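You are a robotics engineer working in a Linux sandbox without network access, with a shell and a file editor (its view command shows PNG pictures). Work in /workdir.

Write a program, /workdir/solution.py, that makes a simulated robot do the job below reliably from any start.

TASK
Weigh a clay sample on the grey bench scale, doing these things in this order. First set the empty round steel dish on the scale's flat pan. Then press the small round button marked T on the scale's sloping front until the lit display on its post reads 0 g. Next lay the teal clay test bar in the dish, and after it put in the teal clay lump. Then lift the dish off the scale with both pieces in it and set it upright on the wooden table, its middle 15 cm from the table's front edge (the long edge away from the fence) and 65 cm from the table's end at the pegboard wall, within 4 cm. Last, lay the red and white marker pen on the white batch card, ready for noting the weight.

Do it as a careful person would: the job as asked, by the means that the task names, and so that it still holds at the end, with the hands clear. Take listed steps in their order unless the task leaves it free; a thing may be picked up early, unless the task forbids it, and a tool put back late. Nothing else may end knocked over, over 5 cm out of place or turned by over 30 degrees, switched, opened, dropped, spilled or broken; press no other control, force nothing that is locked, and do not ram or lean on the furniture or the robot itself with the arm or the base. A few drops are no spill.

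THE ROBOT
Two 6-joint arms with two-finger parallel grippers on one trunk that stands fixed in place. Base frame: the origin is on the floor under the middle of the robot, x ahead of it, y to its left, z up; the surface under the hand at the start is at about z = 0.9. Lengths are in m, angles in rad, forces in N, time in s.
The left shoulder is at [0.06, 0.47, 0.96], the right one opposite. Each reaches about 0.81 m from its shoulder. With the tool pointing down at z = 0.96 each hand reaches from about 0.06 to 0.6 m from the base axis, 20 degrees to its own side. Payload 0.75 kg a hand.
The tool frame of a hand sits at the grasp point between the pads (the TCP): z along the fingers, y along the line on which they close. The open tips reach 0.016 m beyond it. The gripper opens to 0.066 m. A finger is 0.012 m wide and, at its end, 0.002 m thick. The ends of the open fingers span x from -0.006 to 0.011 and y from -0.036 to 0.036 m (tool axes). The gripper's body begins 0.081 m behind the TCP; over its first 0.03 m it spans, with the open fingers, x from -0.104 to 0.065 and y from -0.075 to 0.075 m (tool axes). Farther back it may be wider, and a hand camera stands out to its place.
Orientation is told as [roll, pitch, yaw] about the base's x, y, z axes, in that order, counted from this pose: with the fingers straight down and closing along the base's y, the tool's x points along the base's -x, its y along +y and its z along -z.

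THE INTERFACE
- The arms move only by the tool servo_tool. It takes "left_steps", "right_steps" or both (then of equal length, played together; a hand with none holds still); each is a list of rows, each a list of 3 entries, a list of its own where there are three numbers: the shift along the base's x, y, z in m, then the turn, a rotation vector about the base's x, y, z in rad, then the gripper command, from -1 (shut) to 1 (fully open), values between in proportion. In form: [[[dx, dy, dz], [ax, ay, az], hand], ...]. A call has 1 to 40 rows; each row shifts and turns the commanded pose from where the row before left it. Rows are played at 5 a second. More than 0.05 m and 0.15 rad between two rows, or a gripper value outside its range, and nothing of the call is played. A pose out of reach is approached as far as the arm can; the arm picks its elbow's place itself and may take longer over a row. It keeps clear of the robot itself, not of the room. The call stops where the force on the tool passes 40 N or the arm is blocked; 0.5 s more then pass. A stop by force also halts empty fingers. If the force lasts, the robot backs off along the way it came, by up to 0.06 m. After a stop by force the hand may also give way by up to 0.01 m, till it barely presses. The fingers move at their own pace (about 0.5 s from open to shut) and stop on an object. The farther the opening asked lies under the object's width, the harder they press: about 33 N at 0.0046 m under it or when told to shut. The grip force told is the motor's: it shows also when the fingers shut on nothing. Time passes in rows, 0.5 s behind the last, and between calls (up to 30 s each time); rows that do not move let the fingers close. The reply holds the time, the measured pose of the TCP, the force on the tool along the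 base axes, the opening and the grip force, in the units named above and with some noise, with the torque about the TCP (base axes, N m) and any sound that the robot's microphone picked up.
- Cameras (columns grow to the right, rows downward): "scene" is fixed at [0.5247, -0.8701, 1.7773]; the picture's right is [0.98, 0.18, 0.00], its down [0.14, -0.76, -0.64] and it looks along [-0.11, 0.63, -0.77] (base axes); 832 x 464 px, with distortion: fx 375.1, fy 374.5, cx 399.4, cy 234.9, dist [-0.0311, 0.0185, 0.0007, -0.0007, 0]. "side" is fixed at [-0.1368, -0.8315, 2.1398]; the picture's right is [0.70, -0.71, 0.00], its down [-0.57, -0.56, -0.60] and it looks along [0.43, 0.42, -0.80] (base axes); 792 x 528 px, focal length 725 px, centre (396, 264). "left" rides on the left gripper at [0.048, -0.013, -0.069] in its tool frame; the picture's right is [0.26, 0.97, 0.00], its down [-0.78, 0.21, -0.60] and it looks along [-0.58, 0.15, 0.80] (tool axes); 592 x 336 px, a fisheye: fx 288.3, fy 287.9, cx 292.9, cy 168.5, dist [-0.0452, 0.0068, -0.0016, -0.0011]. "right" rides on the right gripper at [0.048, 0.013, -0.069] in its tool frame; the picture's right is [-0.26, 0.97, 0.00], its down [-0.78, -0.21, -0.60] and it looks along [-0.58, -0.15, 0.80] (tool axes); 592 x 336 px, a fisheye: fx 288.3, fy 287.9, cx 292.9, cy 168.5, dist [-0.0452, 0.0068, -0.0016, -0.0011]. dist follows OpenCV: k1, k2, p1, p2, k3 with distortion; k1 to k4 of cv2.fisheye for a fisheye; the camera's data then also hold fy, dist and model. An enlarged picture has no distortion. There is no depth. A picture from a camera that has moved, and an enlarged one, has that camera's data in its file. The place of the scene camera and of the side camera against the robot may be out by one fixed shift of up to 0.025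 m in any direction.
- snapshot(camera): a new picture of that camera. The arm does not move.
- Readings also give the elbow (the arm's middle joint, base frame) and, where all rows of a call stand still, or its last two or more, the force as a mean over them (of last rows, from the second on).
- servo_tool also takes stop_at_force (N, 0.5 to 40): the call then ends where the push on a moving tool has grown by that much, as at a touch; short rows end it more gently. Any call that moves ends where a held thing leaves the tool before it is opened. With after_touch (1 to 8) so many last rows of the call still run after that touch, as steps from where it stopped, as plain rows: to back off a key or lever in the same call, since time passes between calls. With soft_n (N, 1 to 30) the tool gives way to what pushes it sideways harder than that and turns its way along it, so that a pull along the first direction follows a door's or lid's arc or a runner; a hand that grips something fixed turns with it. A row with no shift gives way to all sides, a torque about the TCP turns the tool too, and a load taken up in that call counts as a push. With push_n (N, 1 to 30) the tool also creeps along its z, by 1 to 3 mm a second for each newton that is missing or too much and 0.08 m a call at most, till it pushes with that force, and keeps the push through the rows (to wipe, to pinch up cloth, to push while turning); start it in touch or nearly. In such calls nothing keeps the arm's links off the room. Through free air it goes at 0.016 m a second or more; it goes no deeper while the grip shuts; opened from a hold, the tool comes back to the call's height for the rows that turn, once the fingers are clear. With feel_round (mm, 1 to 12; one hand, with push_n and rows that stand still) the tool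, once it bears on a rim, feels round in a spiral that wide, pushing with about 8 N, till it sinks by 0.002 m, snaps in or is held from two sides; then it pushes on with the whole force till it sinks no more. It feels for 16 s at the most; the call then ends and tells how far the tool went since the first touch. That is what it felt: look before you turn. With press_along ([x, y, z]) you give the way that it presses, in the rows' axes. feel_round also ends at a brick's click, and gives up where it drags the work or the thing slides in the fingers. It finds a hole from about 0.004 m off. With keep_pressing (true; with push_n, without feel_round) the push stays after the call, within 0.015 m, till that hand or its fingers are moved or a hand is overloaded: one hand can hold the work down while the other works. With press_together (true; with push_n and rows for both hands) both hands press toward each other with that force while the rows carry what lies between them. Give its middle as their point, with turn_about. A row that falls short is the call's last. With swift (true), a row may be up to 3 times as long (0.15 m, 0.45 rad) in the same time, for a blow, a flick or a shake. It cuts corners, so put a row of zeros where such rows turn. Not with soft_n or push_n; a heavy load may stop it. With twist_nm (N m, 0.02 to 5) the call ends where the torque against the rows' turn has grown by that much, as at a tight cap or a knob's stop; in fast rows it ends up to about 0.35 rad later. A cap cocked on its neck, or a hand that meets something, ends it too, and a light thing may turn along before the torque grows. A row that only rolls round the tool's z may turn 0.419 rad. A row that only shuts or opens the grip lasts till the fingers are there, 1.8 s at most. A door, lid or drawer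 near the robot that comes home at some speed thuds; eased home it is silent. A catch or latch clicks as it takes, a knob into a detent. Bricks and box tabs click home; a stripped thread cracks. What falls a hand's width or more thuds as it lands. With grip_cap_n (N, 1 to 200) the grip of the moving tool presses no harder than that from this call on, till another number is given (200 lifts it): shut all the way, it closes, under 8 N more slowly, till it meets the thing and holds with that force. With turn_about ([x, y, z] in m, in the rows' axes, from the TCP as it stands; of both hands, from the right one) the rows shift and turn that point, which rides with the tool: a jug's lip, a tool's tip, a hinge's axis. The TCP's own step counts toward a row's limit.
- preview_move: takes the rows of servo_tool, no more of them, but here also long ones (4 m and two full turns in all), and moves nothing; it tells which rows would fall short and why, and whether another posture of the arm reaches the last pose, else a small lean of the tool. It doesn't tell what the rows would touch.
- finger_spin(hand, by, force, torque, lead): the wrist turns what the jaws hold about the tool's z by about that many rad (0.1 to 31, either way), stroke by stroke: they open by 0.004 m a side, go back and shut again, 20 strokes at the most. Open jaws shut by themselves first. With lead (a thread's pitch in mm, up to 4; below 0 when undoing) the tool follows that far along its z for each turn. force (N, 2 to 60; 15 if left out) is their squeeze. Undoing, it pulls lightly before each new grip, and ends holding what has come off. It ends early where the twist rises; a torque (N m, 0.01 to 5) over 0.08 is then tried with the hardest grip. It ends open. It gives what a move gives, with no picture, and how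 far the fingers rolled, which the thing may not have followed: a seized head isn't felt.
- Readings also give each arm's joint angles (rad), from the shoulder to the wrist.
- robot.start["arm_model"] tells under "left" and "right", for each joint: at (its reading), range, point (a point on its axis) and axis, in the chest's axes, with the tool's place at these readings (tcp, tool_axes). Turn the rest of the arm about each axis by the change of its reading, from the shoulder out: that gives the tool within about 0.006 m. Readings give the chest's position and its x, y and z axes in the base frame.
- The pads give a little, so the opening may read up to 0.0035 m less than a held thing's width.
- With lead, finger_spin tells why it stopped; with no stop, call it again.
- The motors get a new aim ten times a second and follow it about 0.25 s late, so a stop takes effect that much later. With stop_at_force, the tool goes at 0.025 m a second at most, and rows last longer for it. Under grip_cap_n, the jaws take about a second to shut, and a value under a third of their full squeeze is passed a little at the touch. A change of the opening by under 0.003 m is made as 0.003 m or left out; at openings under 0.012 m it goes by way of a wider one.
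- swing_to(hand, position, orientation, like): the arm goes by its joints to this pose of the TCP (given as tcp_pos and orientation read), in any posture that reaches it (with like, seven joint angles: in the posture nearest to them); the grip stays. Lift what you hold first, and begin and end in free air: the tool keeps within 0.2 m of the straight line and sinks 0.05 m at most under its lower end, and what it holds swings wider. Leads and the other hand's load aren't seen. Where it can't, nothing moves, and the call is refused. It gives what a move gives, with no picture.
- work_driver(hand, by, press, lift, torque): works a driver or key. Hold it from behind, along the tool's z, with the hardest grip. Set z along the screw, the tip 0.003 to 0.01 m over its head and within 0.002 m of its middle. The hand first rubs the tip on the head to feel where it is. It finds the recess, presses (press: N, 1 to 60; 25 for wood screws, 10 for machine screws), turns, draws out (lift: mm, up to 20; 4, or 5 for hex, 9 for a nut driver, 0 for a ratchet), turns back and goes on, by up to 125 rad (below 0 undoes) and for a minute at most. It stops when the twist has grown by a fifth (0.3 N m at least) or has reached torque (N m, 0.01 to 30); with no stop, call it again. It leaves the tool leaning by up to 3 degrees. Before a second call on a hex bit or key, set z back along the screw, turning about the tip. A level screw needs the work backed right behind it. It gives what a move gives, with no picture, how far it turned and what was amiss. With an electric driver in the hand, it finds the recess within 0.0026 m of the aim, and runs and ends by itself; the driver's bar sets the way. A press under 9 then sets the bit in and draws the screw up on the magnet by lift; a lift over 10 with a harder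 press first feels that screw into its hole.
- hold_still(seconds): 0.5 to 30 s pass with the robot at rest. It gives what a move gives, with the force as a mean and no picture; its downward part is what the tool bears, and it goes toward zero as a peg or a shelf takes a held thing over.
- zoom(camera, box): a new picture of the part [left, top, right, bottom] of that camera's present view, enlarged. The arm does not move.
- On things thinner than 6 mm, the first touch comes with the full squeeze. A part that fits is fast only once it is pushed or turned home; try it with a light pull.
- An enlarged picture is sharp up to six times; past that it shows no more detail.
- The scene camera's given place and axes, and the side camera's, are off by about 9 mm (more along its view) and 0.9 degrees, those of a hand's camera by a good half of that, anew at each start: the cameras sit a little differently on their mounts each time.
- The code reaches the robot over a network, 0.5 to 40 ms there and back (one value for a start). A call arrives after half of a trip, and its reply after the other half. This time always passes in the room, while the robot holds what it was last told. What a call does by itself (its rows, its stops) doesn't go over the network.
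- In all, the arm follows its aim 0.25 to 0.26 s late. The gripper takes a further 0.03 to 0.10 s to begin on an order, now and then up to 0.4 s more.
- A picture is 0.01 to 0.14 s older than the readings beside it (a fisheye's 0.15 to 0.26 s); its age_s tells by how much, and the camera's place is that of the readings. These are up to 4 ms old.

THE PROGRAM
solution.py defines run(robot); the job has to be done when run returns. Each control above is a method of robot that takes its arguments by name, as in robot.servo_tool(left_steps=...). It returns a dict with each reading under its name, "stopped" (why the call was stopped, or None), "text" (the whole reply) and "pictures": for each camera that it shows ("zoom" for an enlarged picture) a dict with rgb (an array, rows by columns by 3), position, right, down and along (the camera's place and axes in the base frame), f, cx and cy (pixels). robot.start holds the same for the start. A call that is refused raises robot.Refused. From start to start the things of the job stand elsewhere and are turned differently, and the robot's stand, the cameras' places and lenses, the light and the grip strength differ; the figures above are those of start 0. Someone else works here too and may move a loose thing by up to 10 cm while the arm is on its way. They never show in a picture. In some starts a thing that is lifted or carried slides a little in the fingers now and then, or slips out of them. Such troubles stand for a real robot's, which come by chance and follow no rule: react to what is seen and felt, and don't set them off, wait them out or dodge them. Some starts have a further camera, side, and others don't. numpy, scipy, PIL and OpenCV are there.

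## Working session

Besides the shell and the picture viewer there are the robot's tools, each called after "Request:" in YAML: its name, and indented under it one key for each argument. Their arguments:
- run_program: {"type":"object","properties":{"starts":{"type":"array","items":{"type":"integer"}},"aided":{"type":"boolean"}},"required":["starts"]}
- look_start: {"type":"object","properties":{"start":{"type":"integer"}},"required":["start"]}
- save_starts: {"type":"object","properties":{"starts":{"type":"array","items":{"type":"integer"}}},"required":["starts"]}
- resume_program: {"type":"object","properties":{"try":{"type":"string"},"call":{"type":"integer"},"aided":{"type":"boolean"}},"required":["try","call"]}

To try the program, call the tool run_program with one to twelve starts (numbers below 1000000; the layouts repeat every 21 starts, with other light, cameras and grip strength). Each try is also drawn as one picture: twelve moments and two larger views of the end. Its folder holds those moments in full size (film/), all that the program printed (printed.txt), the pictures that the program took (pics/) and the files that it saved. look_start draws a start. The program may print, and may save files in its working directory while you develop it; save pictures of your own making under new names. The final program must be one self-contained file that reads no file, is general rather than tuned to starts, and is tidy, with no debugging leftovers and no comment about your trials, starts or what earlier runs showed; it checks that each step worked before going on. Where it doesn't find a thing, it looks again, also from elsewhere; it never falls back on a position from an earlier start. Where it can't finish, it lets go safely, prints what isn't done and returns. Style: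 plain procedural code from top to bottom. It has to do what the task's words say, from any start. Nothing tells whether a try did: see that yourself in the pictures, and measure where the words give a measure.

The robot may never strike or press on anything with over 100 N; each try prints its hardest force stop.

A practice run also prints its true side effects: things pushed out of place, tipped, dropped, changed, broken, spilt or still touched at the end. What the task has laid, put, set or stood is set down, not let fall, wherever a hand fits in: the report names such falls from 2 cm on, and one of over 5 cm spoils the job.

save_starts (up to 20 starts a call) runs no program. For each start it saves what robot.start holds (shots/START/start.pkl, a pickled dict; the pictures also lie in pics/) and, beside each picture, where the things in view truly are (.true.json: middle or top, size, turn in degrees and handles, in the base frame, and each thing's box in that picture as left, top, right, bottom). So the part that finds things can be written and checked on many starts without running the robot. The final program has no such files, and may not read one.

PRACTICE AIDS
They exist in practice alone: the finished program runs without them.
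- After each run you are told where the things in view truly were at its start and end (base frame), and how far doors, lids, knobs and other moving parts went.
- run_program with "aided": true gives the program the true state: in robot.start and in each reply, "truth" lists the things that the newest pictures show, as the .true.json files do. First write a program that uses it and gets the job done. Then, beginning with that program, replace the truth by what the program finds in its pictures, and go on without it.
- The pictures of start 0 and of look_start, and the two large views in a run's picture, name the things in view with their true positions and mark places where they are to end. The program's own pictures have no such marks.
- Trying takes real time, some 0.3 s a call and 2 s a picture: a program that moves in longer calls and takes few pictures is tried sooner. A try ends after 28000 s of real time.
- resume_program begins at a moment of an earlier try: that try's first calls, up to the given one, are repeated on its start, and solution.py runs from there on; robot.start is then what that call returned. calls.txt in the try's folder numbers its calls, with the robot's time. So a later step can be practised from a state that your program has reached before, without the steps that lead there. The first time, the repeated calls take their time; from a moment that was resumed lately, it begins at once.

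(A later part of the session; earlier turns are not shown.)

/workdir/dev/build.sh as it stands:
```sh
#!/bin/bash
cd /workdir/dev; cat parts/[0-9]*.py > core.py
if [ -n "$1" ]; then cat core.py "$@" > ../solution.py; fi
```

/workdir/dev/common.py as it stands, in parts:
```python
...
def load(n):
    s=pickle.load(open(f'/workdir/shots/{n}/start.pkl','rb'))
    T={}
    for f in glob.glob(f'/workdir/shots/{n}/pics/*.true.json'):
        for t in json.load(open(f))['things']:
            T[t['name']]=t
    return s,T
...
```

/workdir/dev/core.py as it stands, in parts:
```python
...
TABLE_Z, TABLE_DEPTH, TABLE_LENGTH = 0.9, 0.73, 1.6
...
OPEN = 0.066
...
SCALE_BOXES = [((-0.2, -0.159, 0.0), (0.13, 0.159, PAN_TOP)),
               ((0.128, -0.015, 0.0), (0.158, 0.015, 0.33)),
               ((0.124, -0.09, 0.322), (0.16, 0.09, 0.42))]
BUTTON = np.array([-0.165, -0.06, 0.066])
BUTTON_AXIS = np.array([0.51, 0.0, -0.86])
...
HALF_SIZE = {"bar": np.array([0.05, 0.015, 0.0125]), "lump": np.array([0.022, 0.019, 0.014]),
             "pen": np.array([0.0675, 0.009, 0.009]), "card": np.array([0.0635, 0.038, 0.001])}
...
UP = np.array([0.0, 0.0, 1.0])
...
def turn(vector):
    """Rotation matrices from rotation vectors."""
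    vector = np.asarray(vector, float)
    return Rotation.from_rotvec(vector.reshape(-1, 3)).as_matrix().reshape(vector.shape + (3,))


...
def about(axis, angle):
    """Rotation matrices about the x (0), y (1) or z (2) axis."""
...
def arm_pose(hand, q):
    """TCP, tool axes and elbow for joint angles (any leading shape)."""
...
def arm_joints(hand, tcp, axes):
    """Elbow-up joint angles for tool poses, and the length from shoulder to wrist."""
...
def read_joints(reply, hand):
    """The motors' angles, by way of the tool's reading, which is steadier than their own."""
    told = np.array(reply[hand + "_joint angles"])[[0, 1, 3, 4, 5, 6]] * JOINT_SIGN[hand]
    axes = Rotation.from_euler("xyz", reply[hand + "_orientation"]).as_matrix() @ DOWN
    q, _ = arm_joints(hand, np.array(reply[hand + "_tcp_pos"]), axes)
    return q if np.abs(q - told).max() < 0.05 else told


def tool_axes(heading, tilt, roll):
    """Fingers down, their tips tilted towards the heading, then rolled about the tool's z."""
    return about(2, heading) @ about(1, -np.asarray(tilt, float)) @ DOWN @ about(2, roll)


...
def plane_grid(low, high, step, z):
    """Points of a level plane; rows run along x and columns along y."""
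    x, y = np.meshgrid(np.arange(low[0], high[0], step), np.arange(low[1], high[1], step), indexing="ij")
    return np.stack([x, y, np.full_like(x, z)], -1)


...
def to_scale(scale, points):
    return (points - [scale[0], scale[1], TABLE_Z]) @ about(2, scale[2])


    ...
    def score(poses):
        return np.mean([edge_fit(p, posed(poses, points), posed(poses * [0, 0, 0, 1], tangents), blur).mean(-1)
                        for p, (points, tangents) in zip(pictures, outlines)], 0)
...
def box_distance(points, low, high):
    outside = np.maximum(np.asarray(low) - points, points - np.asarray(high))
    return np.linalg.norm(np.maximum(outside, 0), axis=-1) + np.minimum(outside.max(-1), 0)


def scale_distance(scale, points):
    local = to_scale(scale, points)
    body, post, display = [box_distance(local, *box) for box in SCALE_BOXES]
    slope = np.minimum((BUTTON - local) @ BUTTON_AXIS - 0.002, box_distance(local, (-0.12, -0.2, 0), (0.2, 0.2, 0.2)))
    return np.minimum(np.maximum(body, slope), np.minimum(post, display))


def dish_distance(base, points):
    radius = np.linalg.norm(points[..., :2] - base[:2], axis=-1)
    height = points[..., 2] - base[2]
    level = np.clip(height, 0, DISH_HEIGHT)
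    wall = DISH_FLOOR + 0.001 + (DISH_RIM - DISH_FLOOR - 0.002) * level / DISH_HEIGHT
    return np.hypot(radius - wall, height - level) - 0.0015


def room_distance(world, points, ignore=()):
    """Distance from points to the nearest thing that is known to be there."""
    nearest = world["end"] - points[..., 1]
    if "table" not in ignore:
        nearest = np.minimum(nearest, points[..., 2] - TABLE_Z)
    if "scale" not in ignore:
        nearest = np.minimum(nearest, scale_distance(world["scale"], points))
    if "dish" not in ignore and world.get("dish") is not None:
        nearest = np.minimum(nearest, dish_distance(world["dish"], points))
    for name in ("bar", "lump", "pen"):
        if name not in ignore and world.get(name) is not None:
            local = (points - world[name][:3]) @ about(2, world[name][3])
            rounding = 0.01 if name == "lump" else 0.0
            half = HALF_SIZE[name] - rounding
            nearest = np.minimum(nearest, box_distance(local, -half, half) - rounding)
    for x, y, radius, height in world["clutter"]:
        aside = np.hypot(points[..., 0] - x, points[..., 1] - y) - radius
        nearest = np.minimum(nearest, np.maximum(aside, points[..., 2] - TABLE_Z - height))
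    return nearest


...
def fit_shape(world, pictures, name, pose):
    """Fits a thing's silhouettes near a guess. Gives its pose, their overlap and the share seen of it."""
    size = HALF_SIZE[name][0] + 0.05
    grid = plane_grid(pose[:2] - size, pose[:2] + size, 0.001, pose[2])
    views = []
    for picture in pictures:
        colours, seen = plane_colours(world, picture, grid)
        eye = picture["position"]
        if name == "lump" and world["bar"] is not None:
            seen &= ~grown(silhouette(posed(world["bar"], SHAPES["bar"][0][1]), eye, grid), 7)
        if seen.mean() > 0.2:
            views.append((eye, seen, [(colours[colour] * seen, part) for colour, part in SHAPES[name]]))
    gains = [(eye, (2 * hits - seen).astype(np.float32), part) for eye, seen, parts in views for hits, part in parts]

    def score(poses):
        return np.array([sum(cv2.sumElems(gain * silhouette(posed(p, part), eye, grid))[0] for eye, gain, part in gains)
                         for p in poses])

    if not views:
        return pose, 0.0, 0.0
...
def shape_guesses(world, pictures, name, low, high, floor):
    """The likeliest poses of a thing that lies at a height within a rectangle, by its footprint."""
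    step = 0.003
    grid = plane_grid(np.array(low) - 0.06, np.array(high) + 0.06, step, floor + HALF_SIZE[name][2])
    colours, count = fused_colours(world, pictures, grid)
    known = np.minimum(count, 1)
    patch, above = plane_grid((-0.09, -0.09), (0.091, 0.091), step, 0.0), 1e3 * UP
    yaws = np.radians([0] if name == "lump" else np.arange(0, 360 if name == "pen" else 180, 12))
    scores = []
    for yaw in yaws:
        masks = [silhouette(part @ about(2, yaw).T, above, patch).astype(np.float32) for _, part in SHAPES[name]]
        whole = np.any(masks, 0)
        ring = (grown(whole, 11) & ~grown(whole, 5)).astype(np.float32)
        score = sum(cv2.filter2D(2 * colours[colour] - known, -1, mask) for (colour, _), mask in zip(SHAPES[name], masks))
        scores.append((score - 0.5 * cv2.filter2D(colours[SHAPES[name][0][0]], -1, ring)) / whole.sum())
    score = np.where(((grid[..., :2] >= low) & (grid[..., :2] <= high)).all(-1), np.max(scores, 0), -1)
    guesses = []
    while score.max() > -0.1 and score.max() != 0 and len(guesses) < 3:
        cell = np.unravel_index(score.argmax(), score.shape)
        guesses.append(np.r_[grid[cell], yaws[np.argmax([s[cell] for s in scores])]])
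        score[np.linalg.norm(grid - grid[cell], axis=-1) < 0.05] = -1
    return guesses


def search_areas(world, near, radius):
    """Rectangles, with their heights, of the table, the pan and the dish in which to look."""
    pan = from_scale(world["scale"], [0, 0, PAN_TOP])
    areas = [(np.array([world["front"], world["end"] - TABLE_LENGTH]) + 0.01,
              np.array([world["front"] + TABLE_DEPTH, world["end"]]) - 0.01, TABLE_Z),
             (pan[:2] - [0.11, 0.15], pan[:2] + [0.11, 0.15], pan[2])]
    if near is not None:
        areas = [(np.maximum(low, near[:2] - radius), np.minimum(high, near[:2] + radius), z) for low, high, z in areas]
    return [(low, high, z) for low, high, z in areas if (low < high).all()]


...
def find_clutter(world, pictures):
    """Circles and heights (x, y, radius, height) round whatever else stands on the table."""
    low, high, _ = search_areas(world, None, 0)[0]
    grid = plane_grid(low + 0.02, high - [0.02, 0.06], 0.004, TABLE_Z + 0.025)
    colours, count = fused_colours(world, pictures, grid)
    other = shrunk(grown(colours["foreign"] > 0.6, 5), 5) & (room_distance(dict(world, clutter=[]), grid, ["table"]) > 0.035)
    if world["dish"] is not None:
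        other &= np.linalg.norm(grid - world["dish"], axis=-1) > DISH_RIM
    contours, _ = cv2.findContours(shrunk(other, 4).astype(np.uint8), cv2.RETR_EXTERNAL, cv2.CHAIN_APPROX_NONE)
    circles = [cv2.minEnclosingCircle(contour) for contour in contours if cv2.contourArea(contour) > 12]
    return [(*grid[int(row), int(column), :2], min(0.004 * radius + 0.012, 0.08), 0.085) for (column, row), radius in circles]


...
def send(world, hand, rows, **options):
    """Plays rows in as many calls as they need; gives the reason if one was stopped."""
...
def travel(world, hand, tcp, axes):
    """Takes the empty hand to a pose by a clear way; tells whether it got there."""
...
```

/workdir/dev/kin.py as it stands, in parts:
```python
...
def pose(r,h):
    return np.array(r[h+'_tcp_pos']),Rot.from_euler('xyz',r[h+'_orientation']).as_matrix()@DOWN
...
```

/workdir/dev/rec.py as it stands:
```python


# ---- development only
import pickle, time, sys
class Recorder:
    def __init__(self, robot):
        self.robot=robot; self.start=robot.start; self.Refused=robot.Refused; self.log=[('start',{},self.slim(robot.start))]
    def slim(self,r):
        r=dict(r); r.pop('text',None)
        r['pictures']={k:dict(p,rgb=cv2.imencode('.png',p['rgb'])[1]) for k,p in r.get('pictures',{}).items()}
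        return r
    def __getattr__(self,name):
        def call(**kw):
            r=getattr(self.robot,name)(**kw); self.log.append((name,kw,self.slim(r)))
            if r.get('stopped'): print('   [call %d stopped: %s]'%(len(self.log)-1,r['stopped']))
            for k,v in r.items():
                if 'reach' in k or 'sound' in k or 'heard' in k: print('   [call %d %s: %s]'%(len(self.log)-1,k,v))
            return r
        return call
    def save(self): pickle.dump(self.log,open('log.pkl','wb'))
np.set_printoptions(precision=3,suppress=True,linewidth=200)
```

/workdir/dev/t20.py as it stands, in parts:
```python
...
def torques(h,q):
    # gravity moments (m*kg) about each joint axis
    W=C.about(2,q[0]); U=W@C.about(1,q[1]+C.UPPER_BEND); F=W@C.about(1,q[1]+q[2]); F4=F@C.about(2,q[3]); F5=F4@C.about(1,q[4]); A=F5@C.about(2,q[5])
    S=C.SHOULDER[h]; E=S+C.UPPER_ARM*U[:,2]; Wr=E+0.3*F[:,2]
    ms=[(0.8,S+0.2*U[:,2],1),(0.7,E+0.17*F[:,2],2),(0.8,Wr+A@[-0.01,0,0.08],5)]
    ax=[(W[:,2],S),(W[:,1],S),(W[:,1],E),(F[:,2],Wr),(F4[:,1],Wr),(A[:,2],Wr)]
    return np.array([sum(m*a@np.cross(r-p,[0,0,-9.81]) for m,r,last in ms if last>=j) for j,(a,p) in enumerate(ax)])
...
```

```bash
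cd /workdir/dev; python3 - <<'E'
s=open('parts/55_find.py').read()
s=s.replace('''np.array([world["front"] + TABLE_DEPTH, world["end"]]) - 0.01, TABLE_Z),''','''np.array([world["front"] + TABLE_DEPTH - 0.03, world["end"] - 0.07]), TABLE_Z),''')
s=s.replace("plane_grid(low + 0.02, high - [0.02, 0.06], 0.004","plane_grid(low + 0.02, high, 0.004")
s=s.replace('''    guesses = []
    while''','''    if name == "lump" and world["bar"] is not None:
        score[thing_distance("bar", world["bar"], grid) < 0.008] = -1
    guesses = []
    while''')
open('parts/55_find.py','w').write(s)
s=open('parts/50_clear.py').read()
a=s.index('def scale_distance'); b=s.index('def dish_distance')
s=s[:a]+'''def scale_distance(scale, points, sunk=0.0):
    """Distance to the scale, with its body counted lower by so much."""
    local = to_scale(scale, points)
    post, display = [box_distance(local, *box) for box in SCALE_BOXES[1:]]
    local = local + sunk * UP
    slope = np.minimum((BUTTON - local) @ BUTTON_AXIS - 0.002, box_distance(local, (-0.12, -0.2, 0), (0.2, 0.2, 0.2)))
    return np.minimum(np.maximum(box_distance(local, *SCALE_BOXES[0]), slope), np.minimum(post, display))


def thing_distance(name, pose, points):
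    local = (points - pose[:3]) @ about(2, pose[3])
    rounding = 0.012 if name == "lump" else 0.0
    return box_distance(local, rounding - HALF_SIZE[name], HALF_SIZE[name] - rounding) - rounding


'''+s[b:]
a=s.index('    if "scale" not in ignore'); b=s.index('    for x, y, radius, height in world')
s=s[:a]+'''    nearest = np.minimum(nearest, scale_distance(world["scale"], points, 0.015 * ("pan" in ignore)))
    if "dish" not in ignore and world["dish"] is not None:
        nearest = np.minimum(nearest, dish_distance(world["dish"], points))
    for name in ("bar", "lump", "pen"):
        if name not in ignore and world[name] is not None:
            nearest = np.minimum(nearest, thing_distance(name, world[name], points))
'''+s[b:]
open('parts/50_clear.py','w').write(s)
E
./build.sh; cat > t30.py <<'E'
from common import *
import core as C
from t20 import torques
np.set_printoptions(precision=2)
rows=[]
for path in sorted(glob.glob('/workdir/runs/006_*')):
    log=pickle.load(open(path+'/log.pkl','rb')); out=[]
    for h in C.SHOULDER:
        q0=C.read_joints(log[0][2],h); p,A,_=C.arm_pose(h,q0); prev=q0; R=[]
        for n,kw,r in log:
            if n=='servo_tool' and h+'_steps' in kw:
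                for s,t,g in kw[h+'_steps']: p=p+s; A=C.turn(t)@A
                qc=C.arm_joints(h,p,A)[0]; q=C.read_joints(r,h); d=np.clip((q-prev)/0.02,-1,1); prev=q
                R.append((q-qc,torques(h,q),d,np.array(r[h+'_tcp_pos'])-p))
        L,Tq,Dd,E=[np.array(x) for x in zip(*R)]; rows.append((L,Tq,Dd,E))
        co=[np.linalg.lstsq(np.c_[Tq[:,j],Dd[:,j],np.ones(len(L))],L[:,j],rcond=1e-3)[0] for j in range(6)]
        if h=='right': print(path[-7:],'sag',np.degrees([c[0] for c in co]),'fric',np.degrees([c[1] for c in co]),'z lag',E[:,2].min()*1000,E[:,2].max()*1000)
L,Tq,Dd,E=[np.concatenate(x) for x in zip(*rows)]
for j in range(6):
    X=np.c_[Tq[:,j],Dd[:,j],np.ones(len(L))]; c=np.linalg.lstsq(X,L[:,j],rcond=1e-3)[0]; print(j,np.degrees(c),'res',np.degrees(np.std(L[:,j]-X@c)),'raw',np.degrees(np.std(L[:,j])),Tq[:,j].min(),Tq[:,j].max())
E
python3 t30.py
```

```text
start11 sag [ 0.    0.28  0.47 -1.14  1.69 19.37] fric [-0.17 -1.51 -0.95 -0.07  0.34 -0.11] z lag -16.03461886293145 4.0317786888182106
start13 sag [ 0.    0.24  0.66 -1.12  2.82 11.64] fric [-0.21 -1.39 -0.79 -0.09  0.53 -0.14] z lag -13.84868743556944 5.297857276078233
start14 sag [ 0.    0.23  0.14 -1.5   2.28 17.1 ] fric [-0.2  -1.3  -0.94 -0.14  0.42  0.02] z lag -14.530770287765504 2.793306568810161
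start16 sag [ 0.    0.24  0.53 -0.93  2.32 13.27] fric [-0.1  -1.48 -0.96  0.04  0.51 -0.03] z lag -13.888148504267894 4.0190228099490355
start17 sag [ 0.    0.25  0.22 -1.35  2.62 14.73] fric [-0.11 -1.38 -0.87 -0.06  0.45 -0.11] z lag -12.372981542483785 4.785527912783083
start18 sag [ 0.    0.25  0.37 -1.3   2.25 12.6 ] fric [-0.11 -1.54 -1.1  -0.09  0.54 -0.14] z lag -10.30279954610247 5.600516033561487
start19 sag [ 0.    0.25  0.88 -2.09  2.35 20.18] fric [ 0.03 -1.45 -0.78 -0.09  0.41  0.02] z lag -15.3970967365058 1.9967535891236565
_start2 sag [ 0.    0.28 -0.58 -1.36  2.4  10.91] fric [-0.31 -1.14 -0.65 -0.08  0.21 -0.1 ] z lag -16.065904257695163 1.4060322207993803
_start6 sag [ 0.    0.29 -0.41 -1.4   2.5  17.48] fric [-0.08 -1.41 -0.94 -0.1   0.43 -0.03] z lag -13.528073987447709 4.186059283712629
_start7 sag [ 0.    0.25  0.04 -1.92  2.11 15.44] fric [-0.14 -1.46 -0.91 -0.12  0.4  -0.06] z lag -14.612953882745083 2.7989760947706444
_start8 sag [ 0.    0.24  0.21 -1.99  2.62 21.39] fric [-0.09 -1.49 -0.91 -0.07  0.53 -0.05] z lag -13.738545169639238 3.6896384754374623
_start9 sag [ 0.    0.27  0.43 -1.89  2.16 19.05] fric [-0.15 -1.34 -0.9  -0.11  0.44 -0.08] z lag -12.177927410600642 5.277832379478875
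0 [ 0.   -0.11 -0.39] res 0.484011237586362 raw 0.49599566116557253 0.0 0.0
1 [ 0.23 -1.22 -0.64] res 0.4741760317009614 raw 1.1692342278182413 1.4906966139690032 8.332691662562736
2 [ 0.79 -0.63 -2.85] res 0.747236176274513 raw 1.0422191613034426 3.383226677432142 3.9643329630366804
3 [-2.04 -0.16  0.37] res 0.5737177069158494 raw 0.6354617573043913 -0.33868836440329814 0.33917228639399205
4 [1.12 0.14 0.32] res 0.8269888375509459 raw 0.8390715800081344 -0.0979717856755872 0.4453545940042289
5 [17.3  -0.06 -0.36] res 0.39652436420452725 raw 0.5427766781433405 -0.0445142882786861 0.04449140886791888
```

```bash
cd /workdir/dev; cat > exp2.py <<'E'
def run(robot):
    robot=Recorder(robot)
    try:
        world=dict(robot=robot,reply=robot.start,calibration=np.zeros(36),opening={'left':OPEN,'right':OPEN},clutter=[],end=0.65,dish=None,bar=None,lump=None,pen=None,scale=np.array([0.479,-0.26,0]))
        h='left'
        for tcp,ax in (([0.72,0.42,1.0],tool_axes(-0.07,0.65,0)),([0.42,0.3,0.98],tool_axes(-0.4,0,0.8))):
            travel(world,h,np.array(tcp),ax)
            for s in (0.5,1,2,5,10): robot.hold_still(seconds=s)
            for d,n in (([0,0,-0.004],6),([0,0,0.004],12),([0,0,-0.004],8),([-0.004,0,0],6),([0.004,0,0],6),([0,0.003,0],4),([0,-0.003,0],6)):
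                for k in range(n): send(world,h,[[d,[0,0,0],1]])
            for s in (1,5): robot.hold_still(seconds=s)
            send(world,h,[[[0,0,0.01],[0,0,0],1]]*5)
            for s in (0.5,1,2,5,10): world['reply']=robot.hold_still(seconds=s)
    finally: robot.save()
E
./build.sh rec.py exp2.py
```

```text
(no output)
```

Request:
run_program:
  starts: [0]
  aided: true

```text
start 0: the program ran to its end; ended at 182 s after 124 calls; force stops 0; side effects: none; picture: runs/007_start0/film.png
truly, at the start (base frame, m): steel parts dish middle [0.535, 0.077, 0.921], turned -141.0 degrees; bench scale pan top [0.479, -0.26, 1.005], turned -90.0 degrees; bench scale tare button middle [0.315, -0.32, 0.964], slid to -0.0 (shut 0.0, open 0.002); clay test bar middle [0.602, -0.519, 0.912], turned 53.0 degrees; clay lump middle [0.362, -0.608, 0.909], turned -121.0 degrees; marker pen middle [0.551, -0.62, 0.909], turned 166.0 degrees; batch card middle [0.693, -0.532, 0.901], turned 83.0 degrees; bench scale middle [0.459, -0.26, 1.11], turned -90.0 degrees
truly, at the end (base frame, m): steel parts dish middle [0.535, 0.077, 0.921], turned -141.0 degrees; bench scale pan top [0.479, -0.26, 1.005], turned -90.0 degrees; bench scale tare button middle [0.315, -0.32, 0.964], slid to -0.0 (shut 0.0, open 0.002); clay test bar middle [0.602, -0.519, 0.912], turned 53.0 degrees; clay lump middle [0.362, -0.608, 0.909], turned -121.0 degrees; marker pen middle [0.551, -0.62, 0.909], turned 166.0 degrees; batch card middle [0.693, -0.532, 0.901], turned 83.0 degrees; bench scale middle [0.459, -0.26, 1.11], turned -90.0 degrees
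truly, parts that move: bench scale tare button slides from 0 (shut) to 2 (open) mm: -0 at the start, -0 to -0 on the way, -0 at the end
```

```bash
cd /workdir/dev; cat > t31.py <<'E'
from common import *
import core as C,sys
np.set_printoptions(precision=2,formatter={'float':lambda v:'%5.1f'%v})
log=pickle.load(open('/workdir/runs/007_start0/log.pkl','rb')); h='left'
q0=C.read_joints(log[0][2],h); p,A,_=C.arm_pose(h,q0); p0=None
for i,(n,kw,r) in enumerate(log[1:]):
    for s,t,g in kw.get(h+'_steps',[]): p=p+s; A=C.turn(t)@A
    if len(kw.get(h+'_steps',[]))>6: p0=p
    qc=C.arm_joints(h,p,A)[0]; q=C.read_joints(r,h)
    if i<64 or n=='hold_still' or i%3==0: print(n[0],kw.get('seconds',''),(p-p0)*1000,(r[h+'_tcp_pos']-p0)*1000,np.degrees(q-qc)*10,'%.0f'%r[h+'_force'][2])
E
python3 t31.py
```

```text
s  [  0.0   0.0   0.0] [ -4.4   2.2  -8.2] [  1.5  -5.6  21.6   0.5  -5.7  -1.0] -4
h 0.5 [  0.0   0.0   0.0] [ -3.7   2.1  -7.6] [  1.7  -4.9  20.0  -0.6  -6.4  -0.6] -3
h 1 [  0.0   0.0   0.0] [ -3.5   1.9  -7.4] [  1.7  -4.3  18.4  -1.0  -5.5   0.0] -2
h 2 [  0.0   0.0   0.0] [ -3.2   1.5  -7.4] [  1.3  -4.3  18.8  -0.7  -7.1  -0.5] -2
h 5 [  0.0   0.0   0.0] [ -2.7   1.0  -7.5] [  0.8  -3.6  18.3  -0.3  -8.4  -1.1] 0
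h 10 [  0.0   0.0   0.0] [ -2.0   0.4  -8.4] [  0.2  -1.4  16.0   0.1  -8.3  -1.8] -0
s  [  0.0   0.0  -4.0] [ -1.6   0.3 -10.2] [  0.2  -0.8  11.2  -0.3  -5.2  -1.0] 6
s  [  0.0   0.0  -8.0] [ -1.0   0.3 -12.9] [  0.3   0.3   7.3  -0.4  -3.5  -1.0] 7
s  [  0.0   0.0 -12.0] [ -1.4   0.3 -18.5] [  0.7   0.3   9.9  -2.1  -5.0   0.4] 6
s  [  0.0   0.0 -16.0] [ -2.1   0.1 -24.4] [  0.2   0.5  12.2  -1.1  -5.2  -0.6] 5
s  [  0.0   0.0 -20.0] [ -1.8   0.3 -27.5] [  0.3   0.5  10.8  -0.7  -5.1  -1.2] 6
s  [  0.0   0.0 -24.0] [ -1.3   0.2 -30.2] [  0.2   1.5   6.8  -0.7  -2.6  -1.2] 6
s  [  0.0   0.0 -20.0] [ -2.4   0.3 -30.5] [  0.4   0.2  16.7  -1.2  -9.5  -0.3] -3
s  [  0.0   0.0 -16.0] [ -2.8   0.3 -28.5] [  0.6   0.8  18.6  -2.1  -9.7   0.3] -5
s  [  0.0   0.0 -12.0] [ -2.8   0.3 -24.8] [  0.6   0.4  19.8  -2.1 -10.5   0.3] -6
s  [  0.0   0.0  -8.0] [ -2.1   0.4 -19.7] [  0.3   1.0  17.0  -0.3  -9.5  -2.0] -7
s  [  0.0   0.0  -4.0] [ -2.4   0.0 -15.9] [ -0.2  -0.1  19.6   0.1 -10.8  -2.6] -5
s  [  0.0   0.0   0.0] [ -2.2   0.4 -10.6] [  0.5  -1.0  19.1  -1.1 -10.7  -1.3] -6
s  [  0.0   0.0   4.0] [ -2.1   0.3  -5.5] [  0.4  -1.1  17.1  -1.0  -8.6  -1.5] -7
s  [  0.0   0.0   8.0] [ -2.6   0.4  -3.4] [  0.3  -2.2  22.3  -0.6 -11.5  -2.3] -6
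s  [  0.0   0.0  12.0] [ -2.2   0.3   3.5] [  0.0  -4.2  21.7   0.4 -12.4  -3.0] -6
s  [  0.0   0.0  16.0] [ -2.4   0.3   8.0] [  0.0  -5.2  22.6   0.4 -12.3  -3.0] -8
s  [  0.0   0.0  20.0] [ -2.5   0.5  12.6] [  0.2  -5.9  22.8   0.3 -11.8  -2.8] -8
s  [  0.0   0.0  24.0] [ -2.9   0.5  15.3] [  0.4  -7.1  27.0  -0.6 -13.6  -2.2] -9
s  [  0.0   0.0  20.0] [ -2.3   0.5  15.1] [  0.4  -3.9  14.2  -0.3  -4.5  -1.9] 2
s  [  0.0   0.0  16.0] [ -1.7   0.6  10.9] [  0.5  -2.8  13.0  -0.4  -5.6  -1.7] 7
s  [  0.0   0.0  12.0] [ -1.8   0.3   3.0] [  0.2   0.3  13.2  -0.2  -4.9  -2.1] 7
s  [  0.0   0.0   8.0] [ -2.0   0.3  -4.8] [  0.2   1.2  18.3  -0.2  -9.1  -2.1] 6
s  [  0.0   0.0   4.0] [ -2.4   0.3  -9.9] [  0.2   1.8  18.4  -0.2  -8.3  -2.2] 6
s  [  0.0   0.0   0.0] [ -1.7   0.5 -12.6] [  0.3   2.9  14.7   0.1  -7.3  -2.7] 6
s  [  0.0   0.0  -4.0] [ -1.5   0.0 -16.0] [ -0.2   4.0  11.5   0.5  -5.3  -3.3] 6
s  [  0.0   0.0  -8.0] [ -1.3   0.3 -19.1] [  0.1   3.9  10.5   0.3  -5.3  -2.9] 6
s  [ -4.0   0.0  -8.0] [ -4.7   0.5 -32.5] [  0.4  16.0  10.1  -0.1  -6.0  -2.5] 4
s  [ -8.0   0.0  -8.0] [ -9.1   0.9 -38.7] [  1.1  21.1  10.7  -1.5  -5.4  -0.2] 4
s  [-12.0   0.0  -8.0] [-12.4   1.3 -38.7] [  1.5  23.9   5.4  -1.4  -1.9  -0.4] 2
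s  [-16.0   0.0  -8.0] [-16.7   1.4 -38.2] [  1.4  22.3   8.0  -1.0  -4.0  -1.2] 2
s  [-20.0   0.0  -8.0] [-20.6   1.2 -38.6] [  1.2  22.9   8.1  -0.9  -4.7  -1.4] 1
s  [-24.0   0.0  -8.0] [-24.3   1.4 -38.4] [  1.5  23.7   6.6  -1.1  -4.0  -1.0] 1
s  [-20.0   0.0  -8.0] [-22.8   1.4 -33.6] [  1.6  12.6  18.7  -2.3 -10.1   0.3] -7
s  [-16.0   0.0  -8.0] [-18.6   1.1 -21.2] [  0.8   2.5  16.7   0.2  -8.9  -2.9] -5
s  [-12.0   0.0  -8.0] [-15.6   0.6 -15.5] [  0.3  -5.0  21.0  -0.1 -10.9  -3.0] -5
s  [ -8.0   0.0  -8.0] [-11.0   0.2 -15.1] [ -0.1  -3.7  18.1   0.2  -9.2  -3.5] -5
s  [ -4.0   0.0  -8.0] [ -7.4   0.2 -15.5] [ -0.1  -5.2  21.6   0.2 -11.2  -3.5] -5
s  [  0.0   0.0  -8.0] [ -3.8  -0.3 -15.1] [ -0.7  -6.9  23.8   0.6 -11.8  -4.2] -6
s  [  0.0   3.0  -8.0] [ -2.9   1.6 -15.3] [ -1.6  -4.0  19.0   0.9  -9.9  -4.6] -3
s  [  0.0   6.0  -8.0] [ -2.6   4.2 -15.1] [ -2.0  -3.0  16.9   1.2  -8.8  -5.1] -2
s  [  0.0   9.0  -8.0] [ -2.2   6.8 -15.2] [ -2.4  -1.8  14.9   1.5  -8.0  -5.5] 1
s  [  0.0  12.0  -8.0] [ -2.3  10.4 -15.4] [ -1.8  -2.2  16.0   1.0  -8.7  -4.7] 3
s  [  0.0   9.0  -8.0] [ -2.3  10.5 -15.6] [  1.5  -2.7  17.3  -1.4  -9.4  -0.6] -1
s  [  0.0   6.0  -8.0] [ -2.5   7.1 -15.6] [  1.1  -3.3  18.3  -1.1  -9.9  -1.2] -0
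s  [  0.0   3.0  -8.0] [ -2.5   4.6 -15.6] [  1.6  -3.4  18.6  -1.5 -10.0  -0.6] -5
s  [  0.0   0.0  -8.0] [ -2.6   1.6 -15.3] [  1.6  -3.8  18.7  -1.5  -9.8  -0.6] -5
s  [  0.0  -3.0  -8.0] [ -2.7  -1.1 -14.8] [  1.5  -4.2  18.5  -0.3  -9.1  -1.9] -6
s  [  0.0  -6.0  -8.0] [ -2.9  -3.9 -15.4] [  2.0  -4.9  20.9  -1.5 -10.8   0.0] -5
h 1 [  0.0  -6.0  -8.0] [ -2.7  -4.1 -15.2] [  1.8  -4.2  19.3  -1.3 -10.0  -0.2] -5
h 5 [  0.0  -6.0  -8.0] [ -2.1  -4.7 -15.1] [  1.0  -2.8  16.7  -0.0  -9.4  -1.6] -2
s  [  0.0  -6.0  42.0] [ -1.3  -4.2  34.5] [  1.8  -4.7  20.9  -1.1 -10.5  -1.5] -9
h 0.5 [  0.0  -6.0  42.0] [ -1.1  -4.3  34.7] [  1.7  -3.7  18.7  -1.0  -9.3  -1.6] -10
h 1 [  0.0  -6.0  42.0] [ -1.0  -4.4  34.8] [  1.6  -3.2  17.5  -1.0  -8.6  -1.7] -8
h 2 [  0.0  -6.0  42.0] [ -0.9  -4.6  34.9] [  1.4  -2.6  16.2  -0.8  -7.9  -1.9] -6
h 5 [  0.0  -6.0  42.0] [ -0.4  -5.3  34.8] [  0.7  -0.3  12.2  -0.4  -6.2  -2.6] -3
h 10 [  0.0  -6.0  42.0] [ -0.3  -5.4  33.9] [  0.4   0.3  12.7   0.4  -6.7  -3.2] 0
s  [  0.0   0.0   0.0] [  1.7   0.4 -10.9] [  3.9  15.4   0.3  -4.8  -2.5   0.1] -0
h 0.5 [  0.0   0.0   0.0] [  0.9   0.7 -10.9] [  3.4  14.4   1.7  -3.9  -2.1  -0.6] -0
h 1 [  0.0   0.0   0.0] [  0.6   0.7 -10.9] [  3.2  13.9   2.4  -3.9  -2.3  -0.8] 0
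h 2 [  0.0   0.0   0.0] [  0.3   0.8 -10.6] [  3.2  13.2   2.8  -3.9  -2.0  -0.8] -1
h 5 [  0.0   0.0   0.0] [ -0.5   0.8 -10.2] [  2.7  11.7   4.1  -3.9  -1.7  -0.2] -2
h 10 [  0.0   0.0   0.0] [ -1.1   0.8  -8.9] [  2.3   9.1   5.1  -3.9  -1.8  -0.6] -2
s  [  0.0   0.0  -8.0] [ -0.9   0.6 -13.4] [  2.1   5.7   2.8  -3.8  -0.2  -0.7] 4
s  [  0.0   0.0 -20.0] [ -1.3   0.4 -21.4] [  1.4   0.7   1.8  -3.4   1.4  -0.4] 5
s  [  0.0   0.0 -16.0] [ -3.2   1.2 -23.1] [  1.1   3.1   9.8  -3.1  -3.7  -0.6] -6
s  [  0.0   0.0  -4.0] [ -2.7   1.1 -14.2] [  1.7   8.0   9.2  -3.9  -3.1   0.1] -8
s  [  0.0   0.0   8.0] [ -2.2   0.7  -5.2] [  1.5  11.3  10.5  -4.0  -5.3   0.3] -8
s  [  0.0   0.0  20.0] [ -2.0   0.5   4.8] [  1.0  14.3  10.3  -3.2  -4.0   0.1] -8
s  [  0.0   0.0  16.0] [ -0.3  -0.1   6.1] [  1.6  12.9   1.8  -3.9   0.9   0.8] 4
s  [  0.0   0.0   4.0] [ -1.4   0.4  -3.5] [  1.2   7.7   4.3  -3.0  -0.3   0.3] 3
s  [  0.0   0.0  -8.0] [ -0.9   0.0 -11.5] [  0.9   3.8   1.7  -3.0   0.4  -0.4] 4
s  [-12.0   0.0  -8.0] [-12.3   1.7 -19.0] [  3.9  13.5   3.7  -3.7  -1.1   4.0] 3
s  [-24.0   0.0  -8.0] [-24.4   0.8 -17.4] [  2.9  13.4   1.2  -4.0   1.4   3.0] 2
s  [-12.0   0.0  -8.0] [-17.0   0.9  -9.9] [ -0.2  -7.4  13.5  -3.7  -5.1  -0.1] -4
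s  [  0.0   0.0  -8.0] [ -4.8   0.0  -9.4] [ -1.1  -6.7  11.8  -3.7  -4.1  -1.1] -6
s  [  0.0   9.0  -8.0] [ -1.4   7.9  -9.9] [ -0.7   0.3   3.4  -3.3  -2.1  -0.8] 4
s  [  0.0   6.0  -8.0] [ -3.0   7.9 -11.3] [  2.1  -2.2   9.5  -2.9  -2.9   2.0] -4
s  [  0.0  -3.0  -8.0] [ -3.6  -0.8 -10.0] [  2.5  -6.2  12.3  -3.7  -5.1   2.5] -5
h 1 [  0.0  -6.0  -8.0] [ -3.3  -4.3  -9.6] [  1.5  -6.0  11.3  -2.9  -5.1   1.3] -4
h 5 [  0.0  -6.0  -8.0] [ -2.9  -5.1  -9.1] [  1.1  -5.4   9.6  -3.7  -4.7   2.3] -2
h 0.5 [  0.0  -6.0  42.0] [ -2.4  -5.5  29.5] [  1.4   7.6  13.8  -4.4  -6.2   2.1] -8
h 1 [  0.0  -6.0  42.0] [ -2.1  -5.4  30.3] [  1.3   7.4  12.6  -3.6  -5.5   1.9] -8
h 2 [  0.0  -6.0  42.0] [ -2.0  -5.5  31.1] [  1.0   6.7  12.0  -3.2  -5.4   1.6] -6
h 5 [  0.0  -6.0  42.0] [ -1.8  -5.7  32.4] [  0.8   5.9  10.6  -3.1  -4.8   1.4] -4
h 10 [  0.0  -6.0  42.0] [ -1.5  -5.7  33.7] [  1.0   5.1   9.1  -3.1  -4.2   1.5] -3
```

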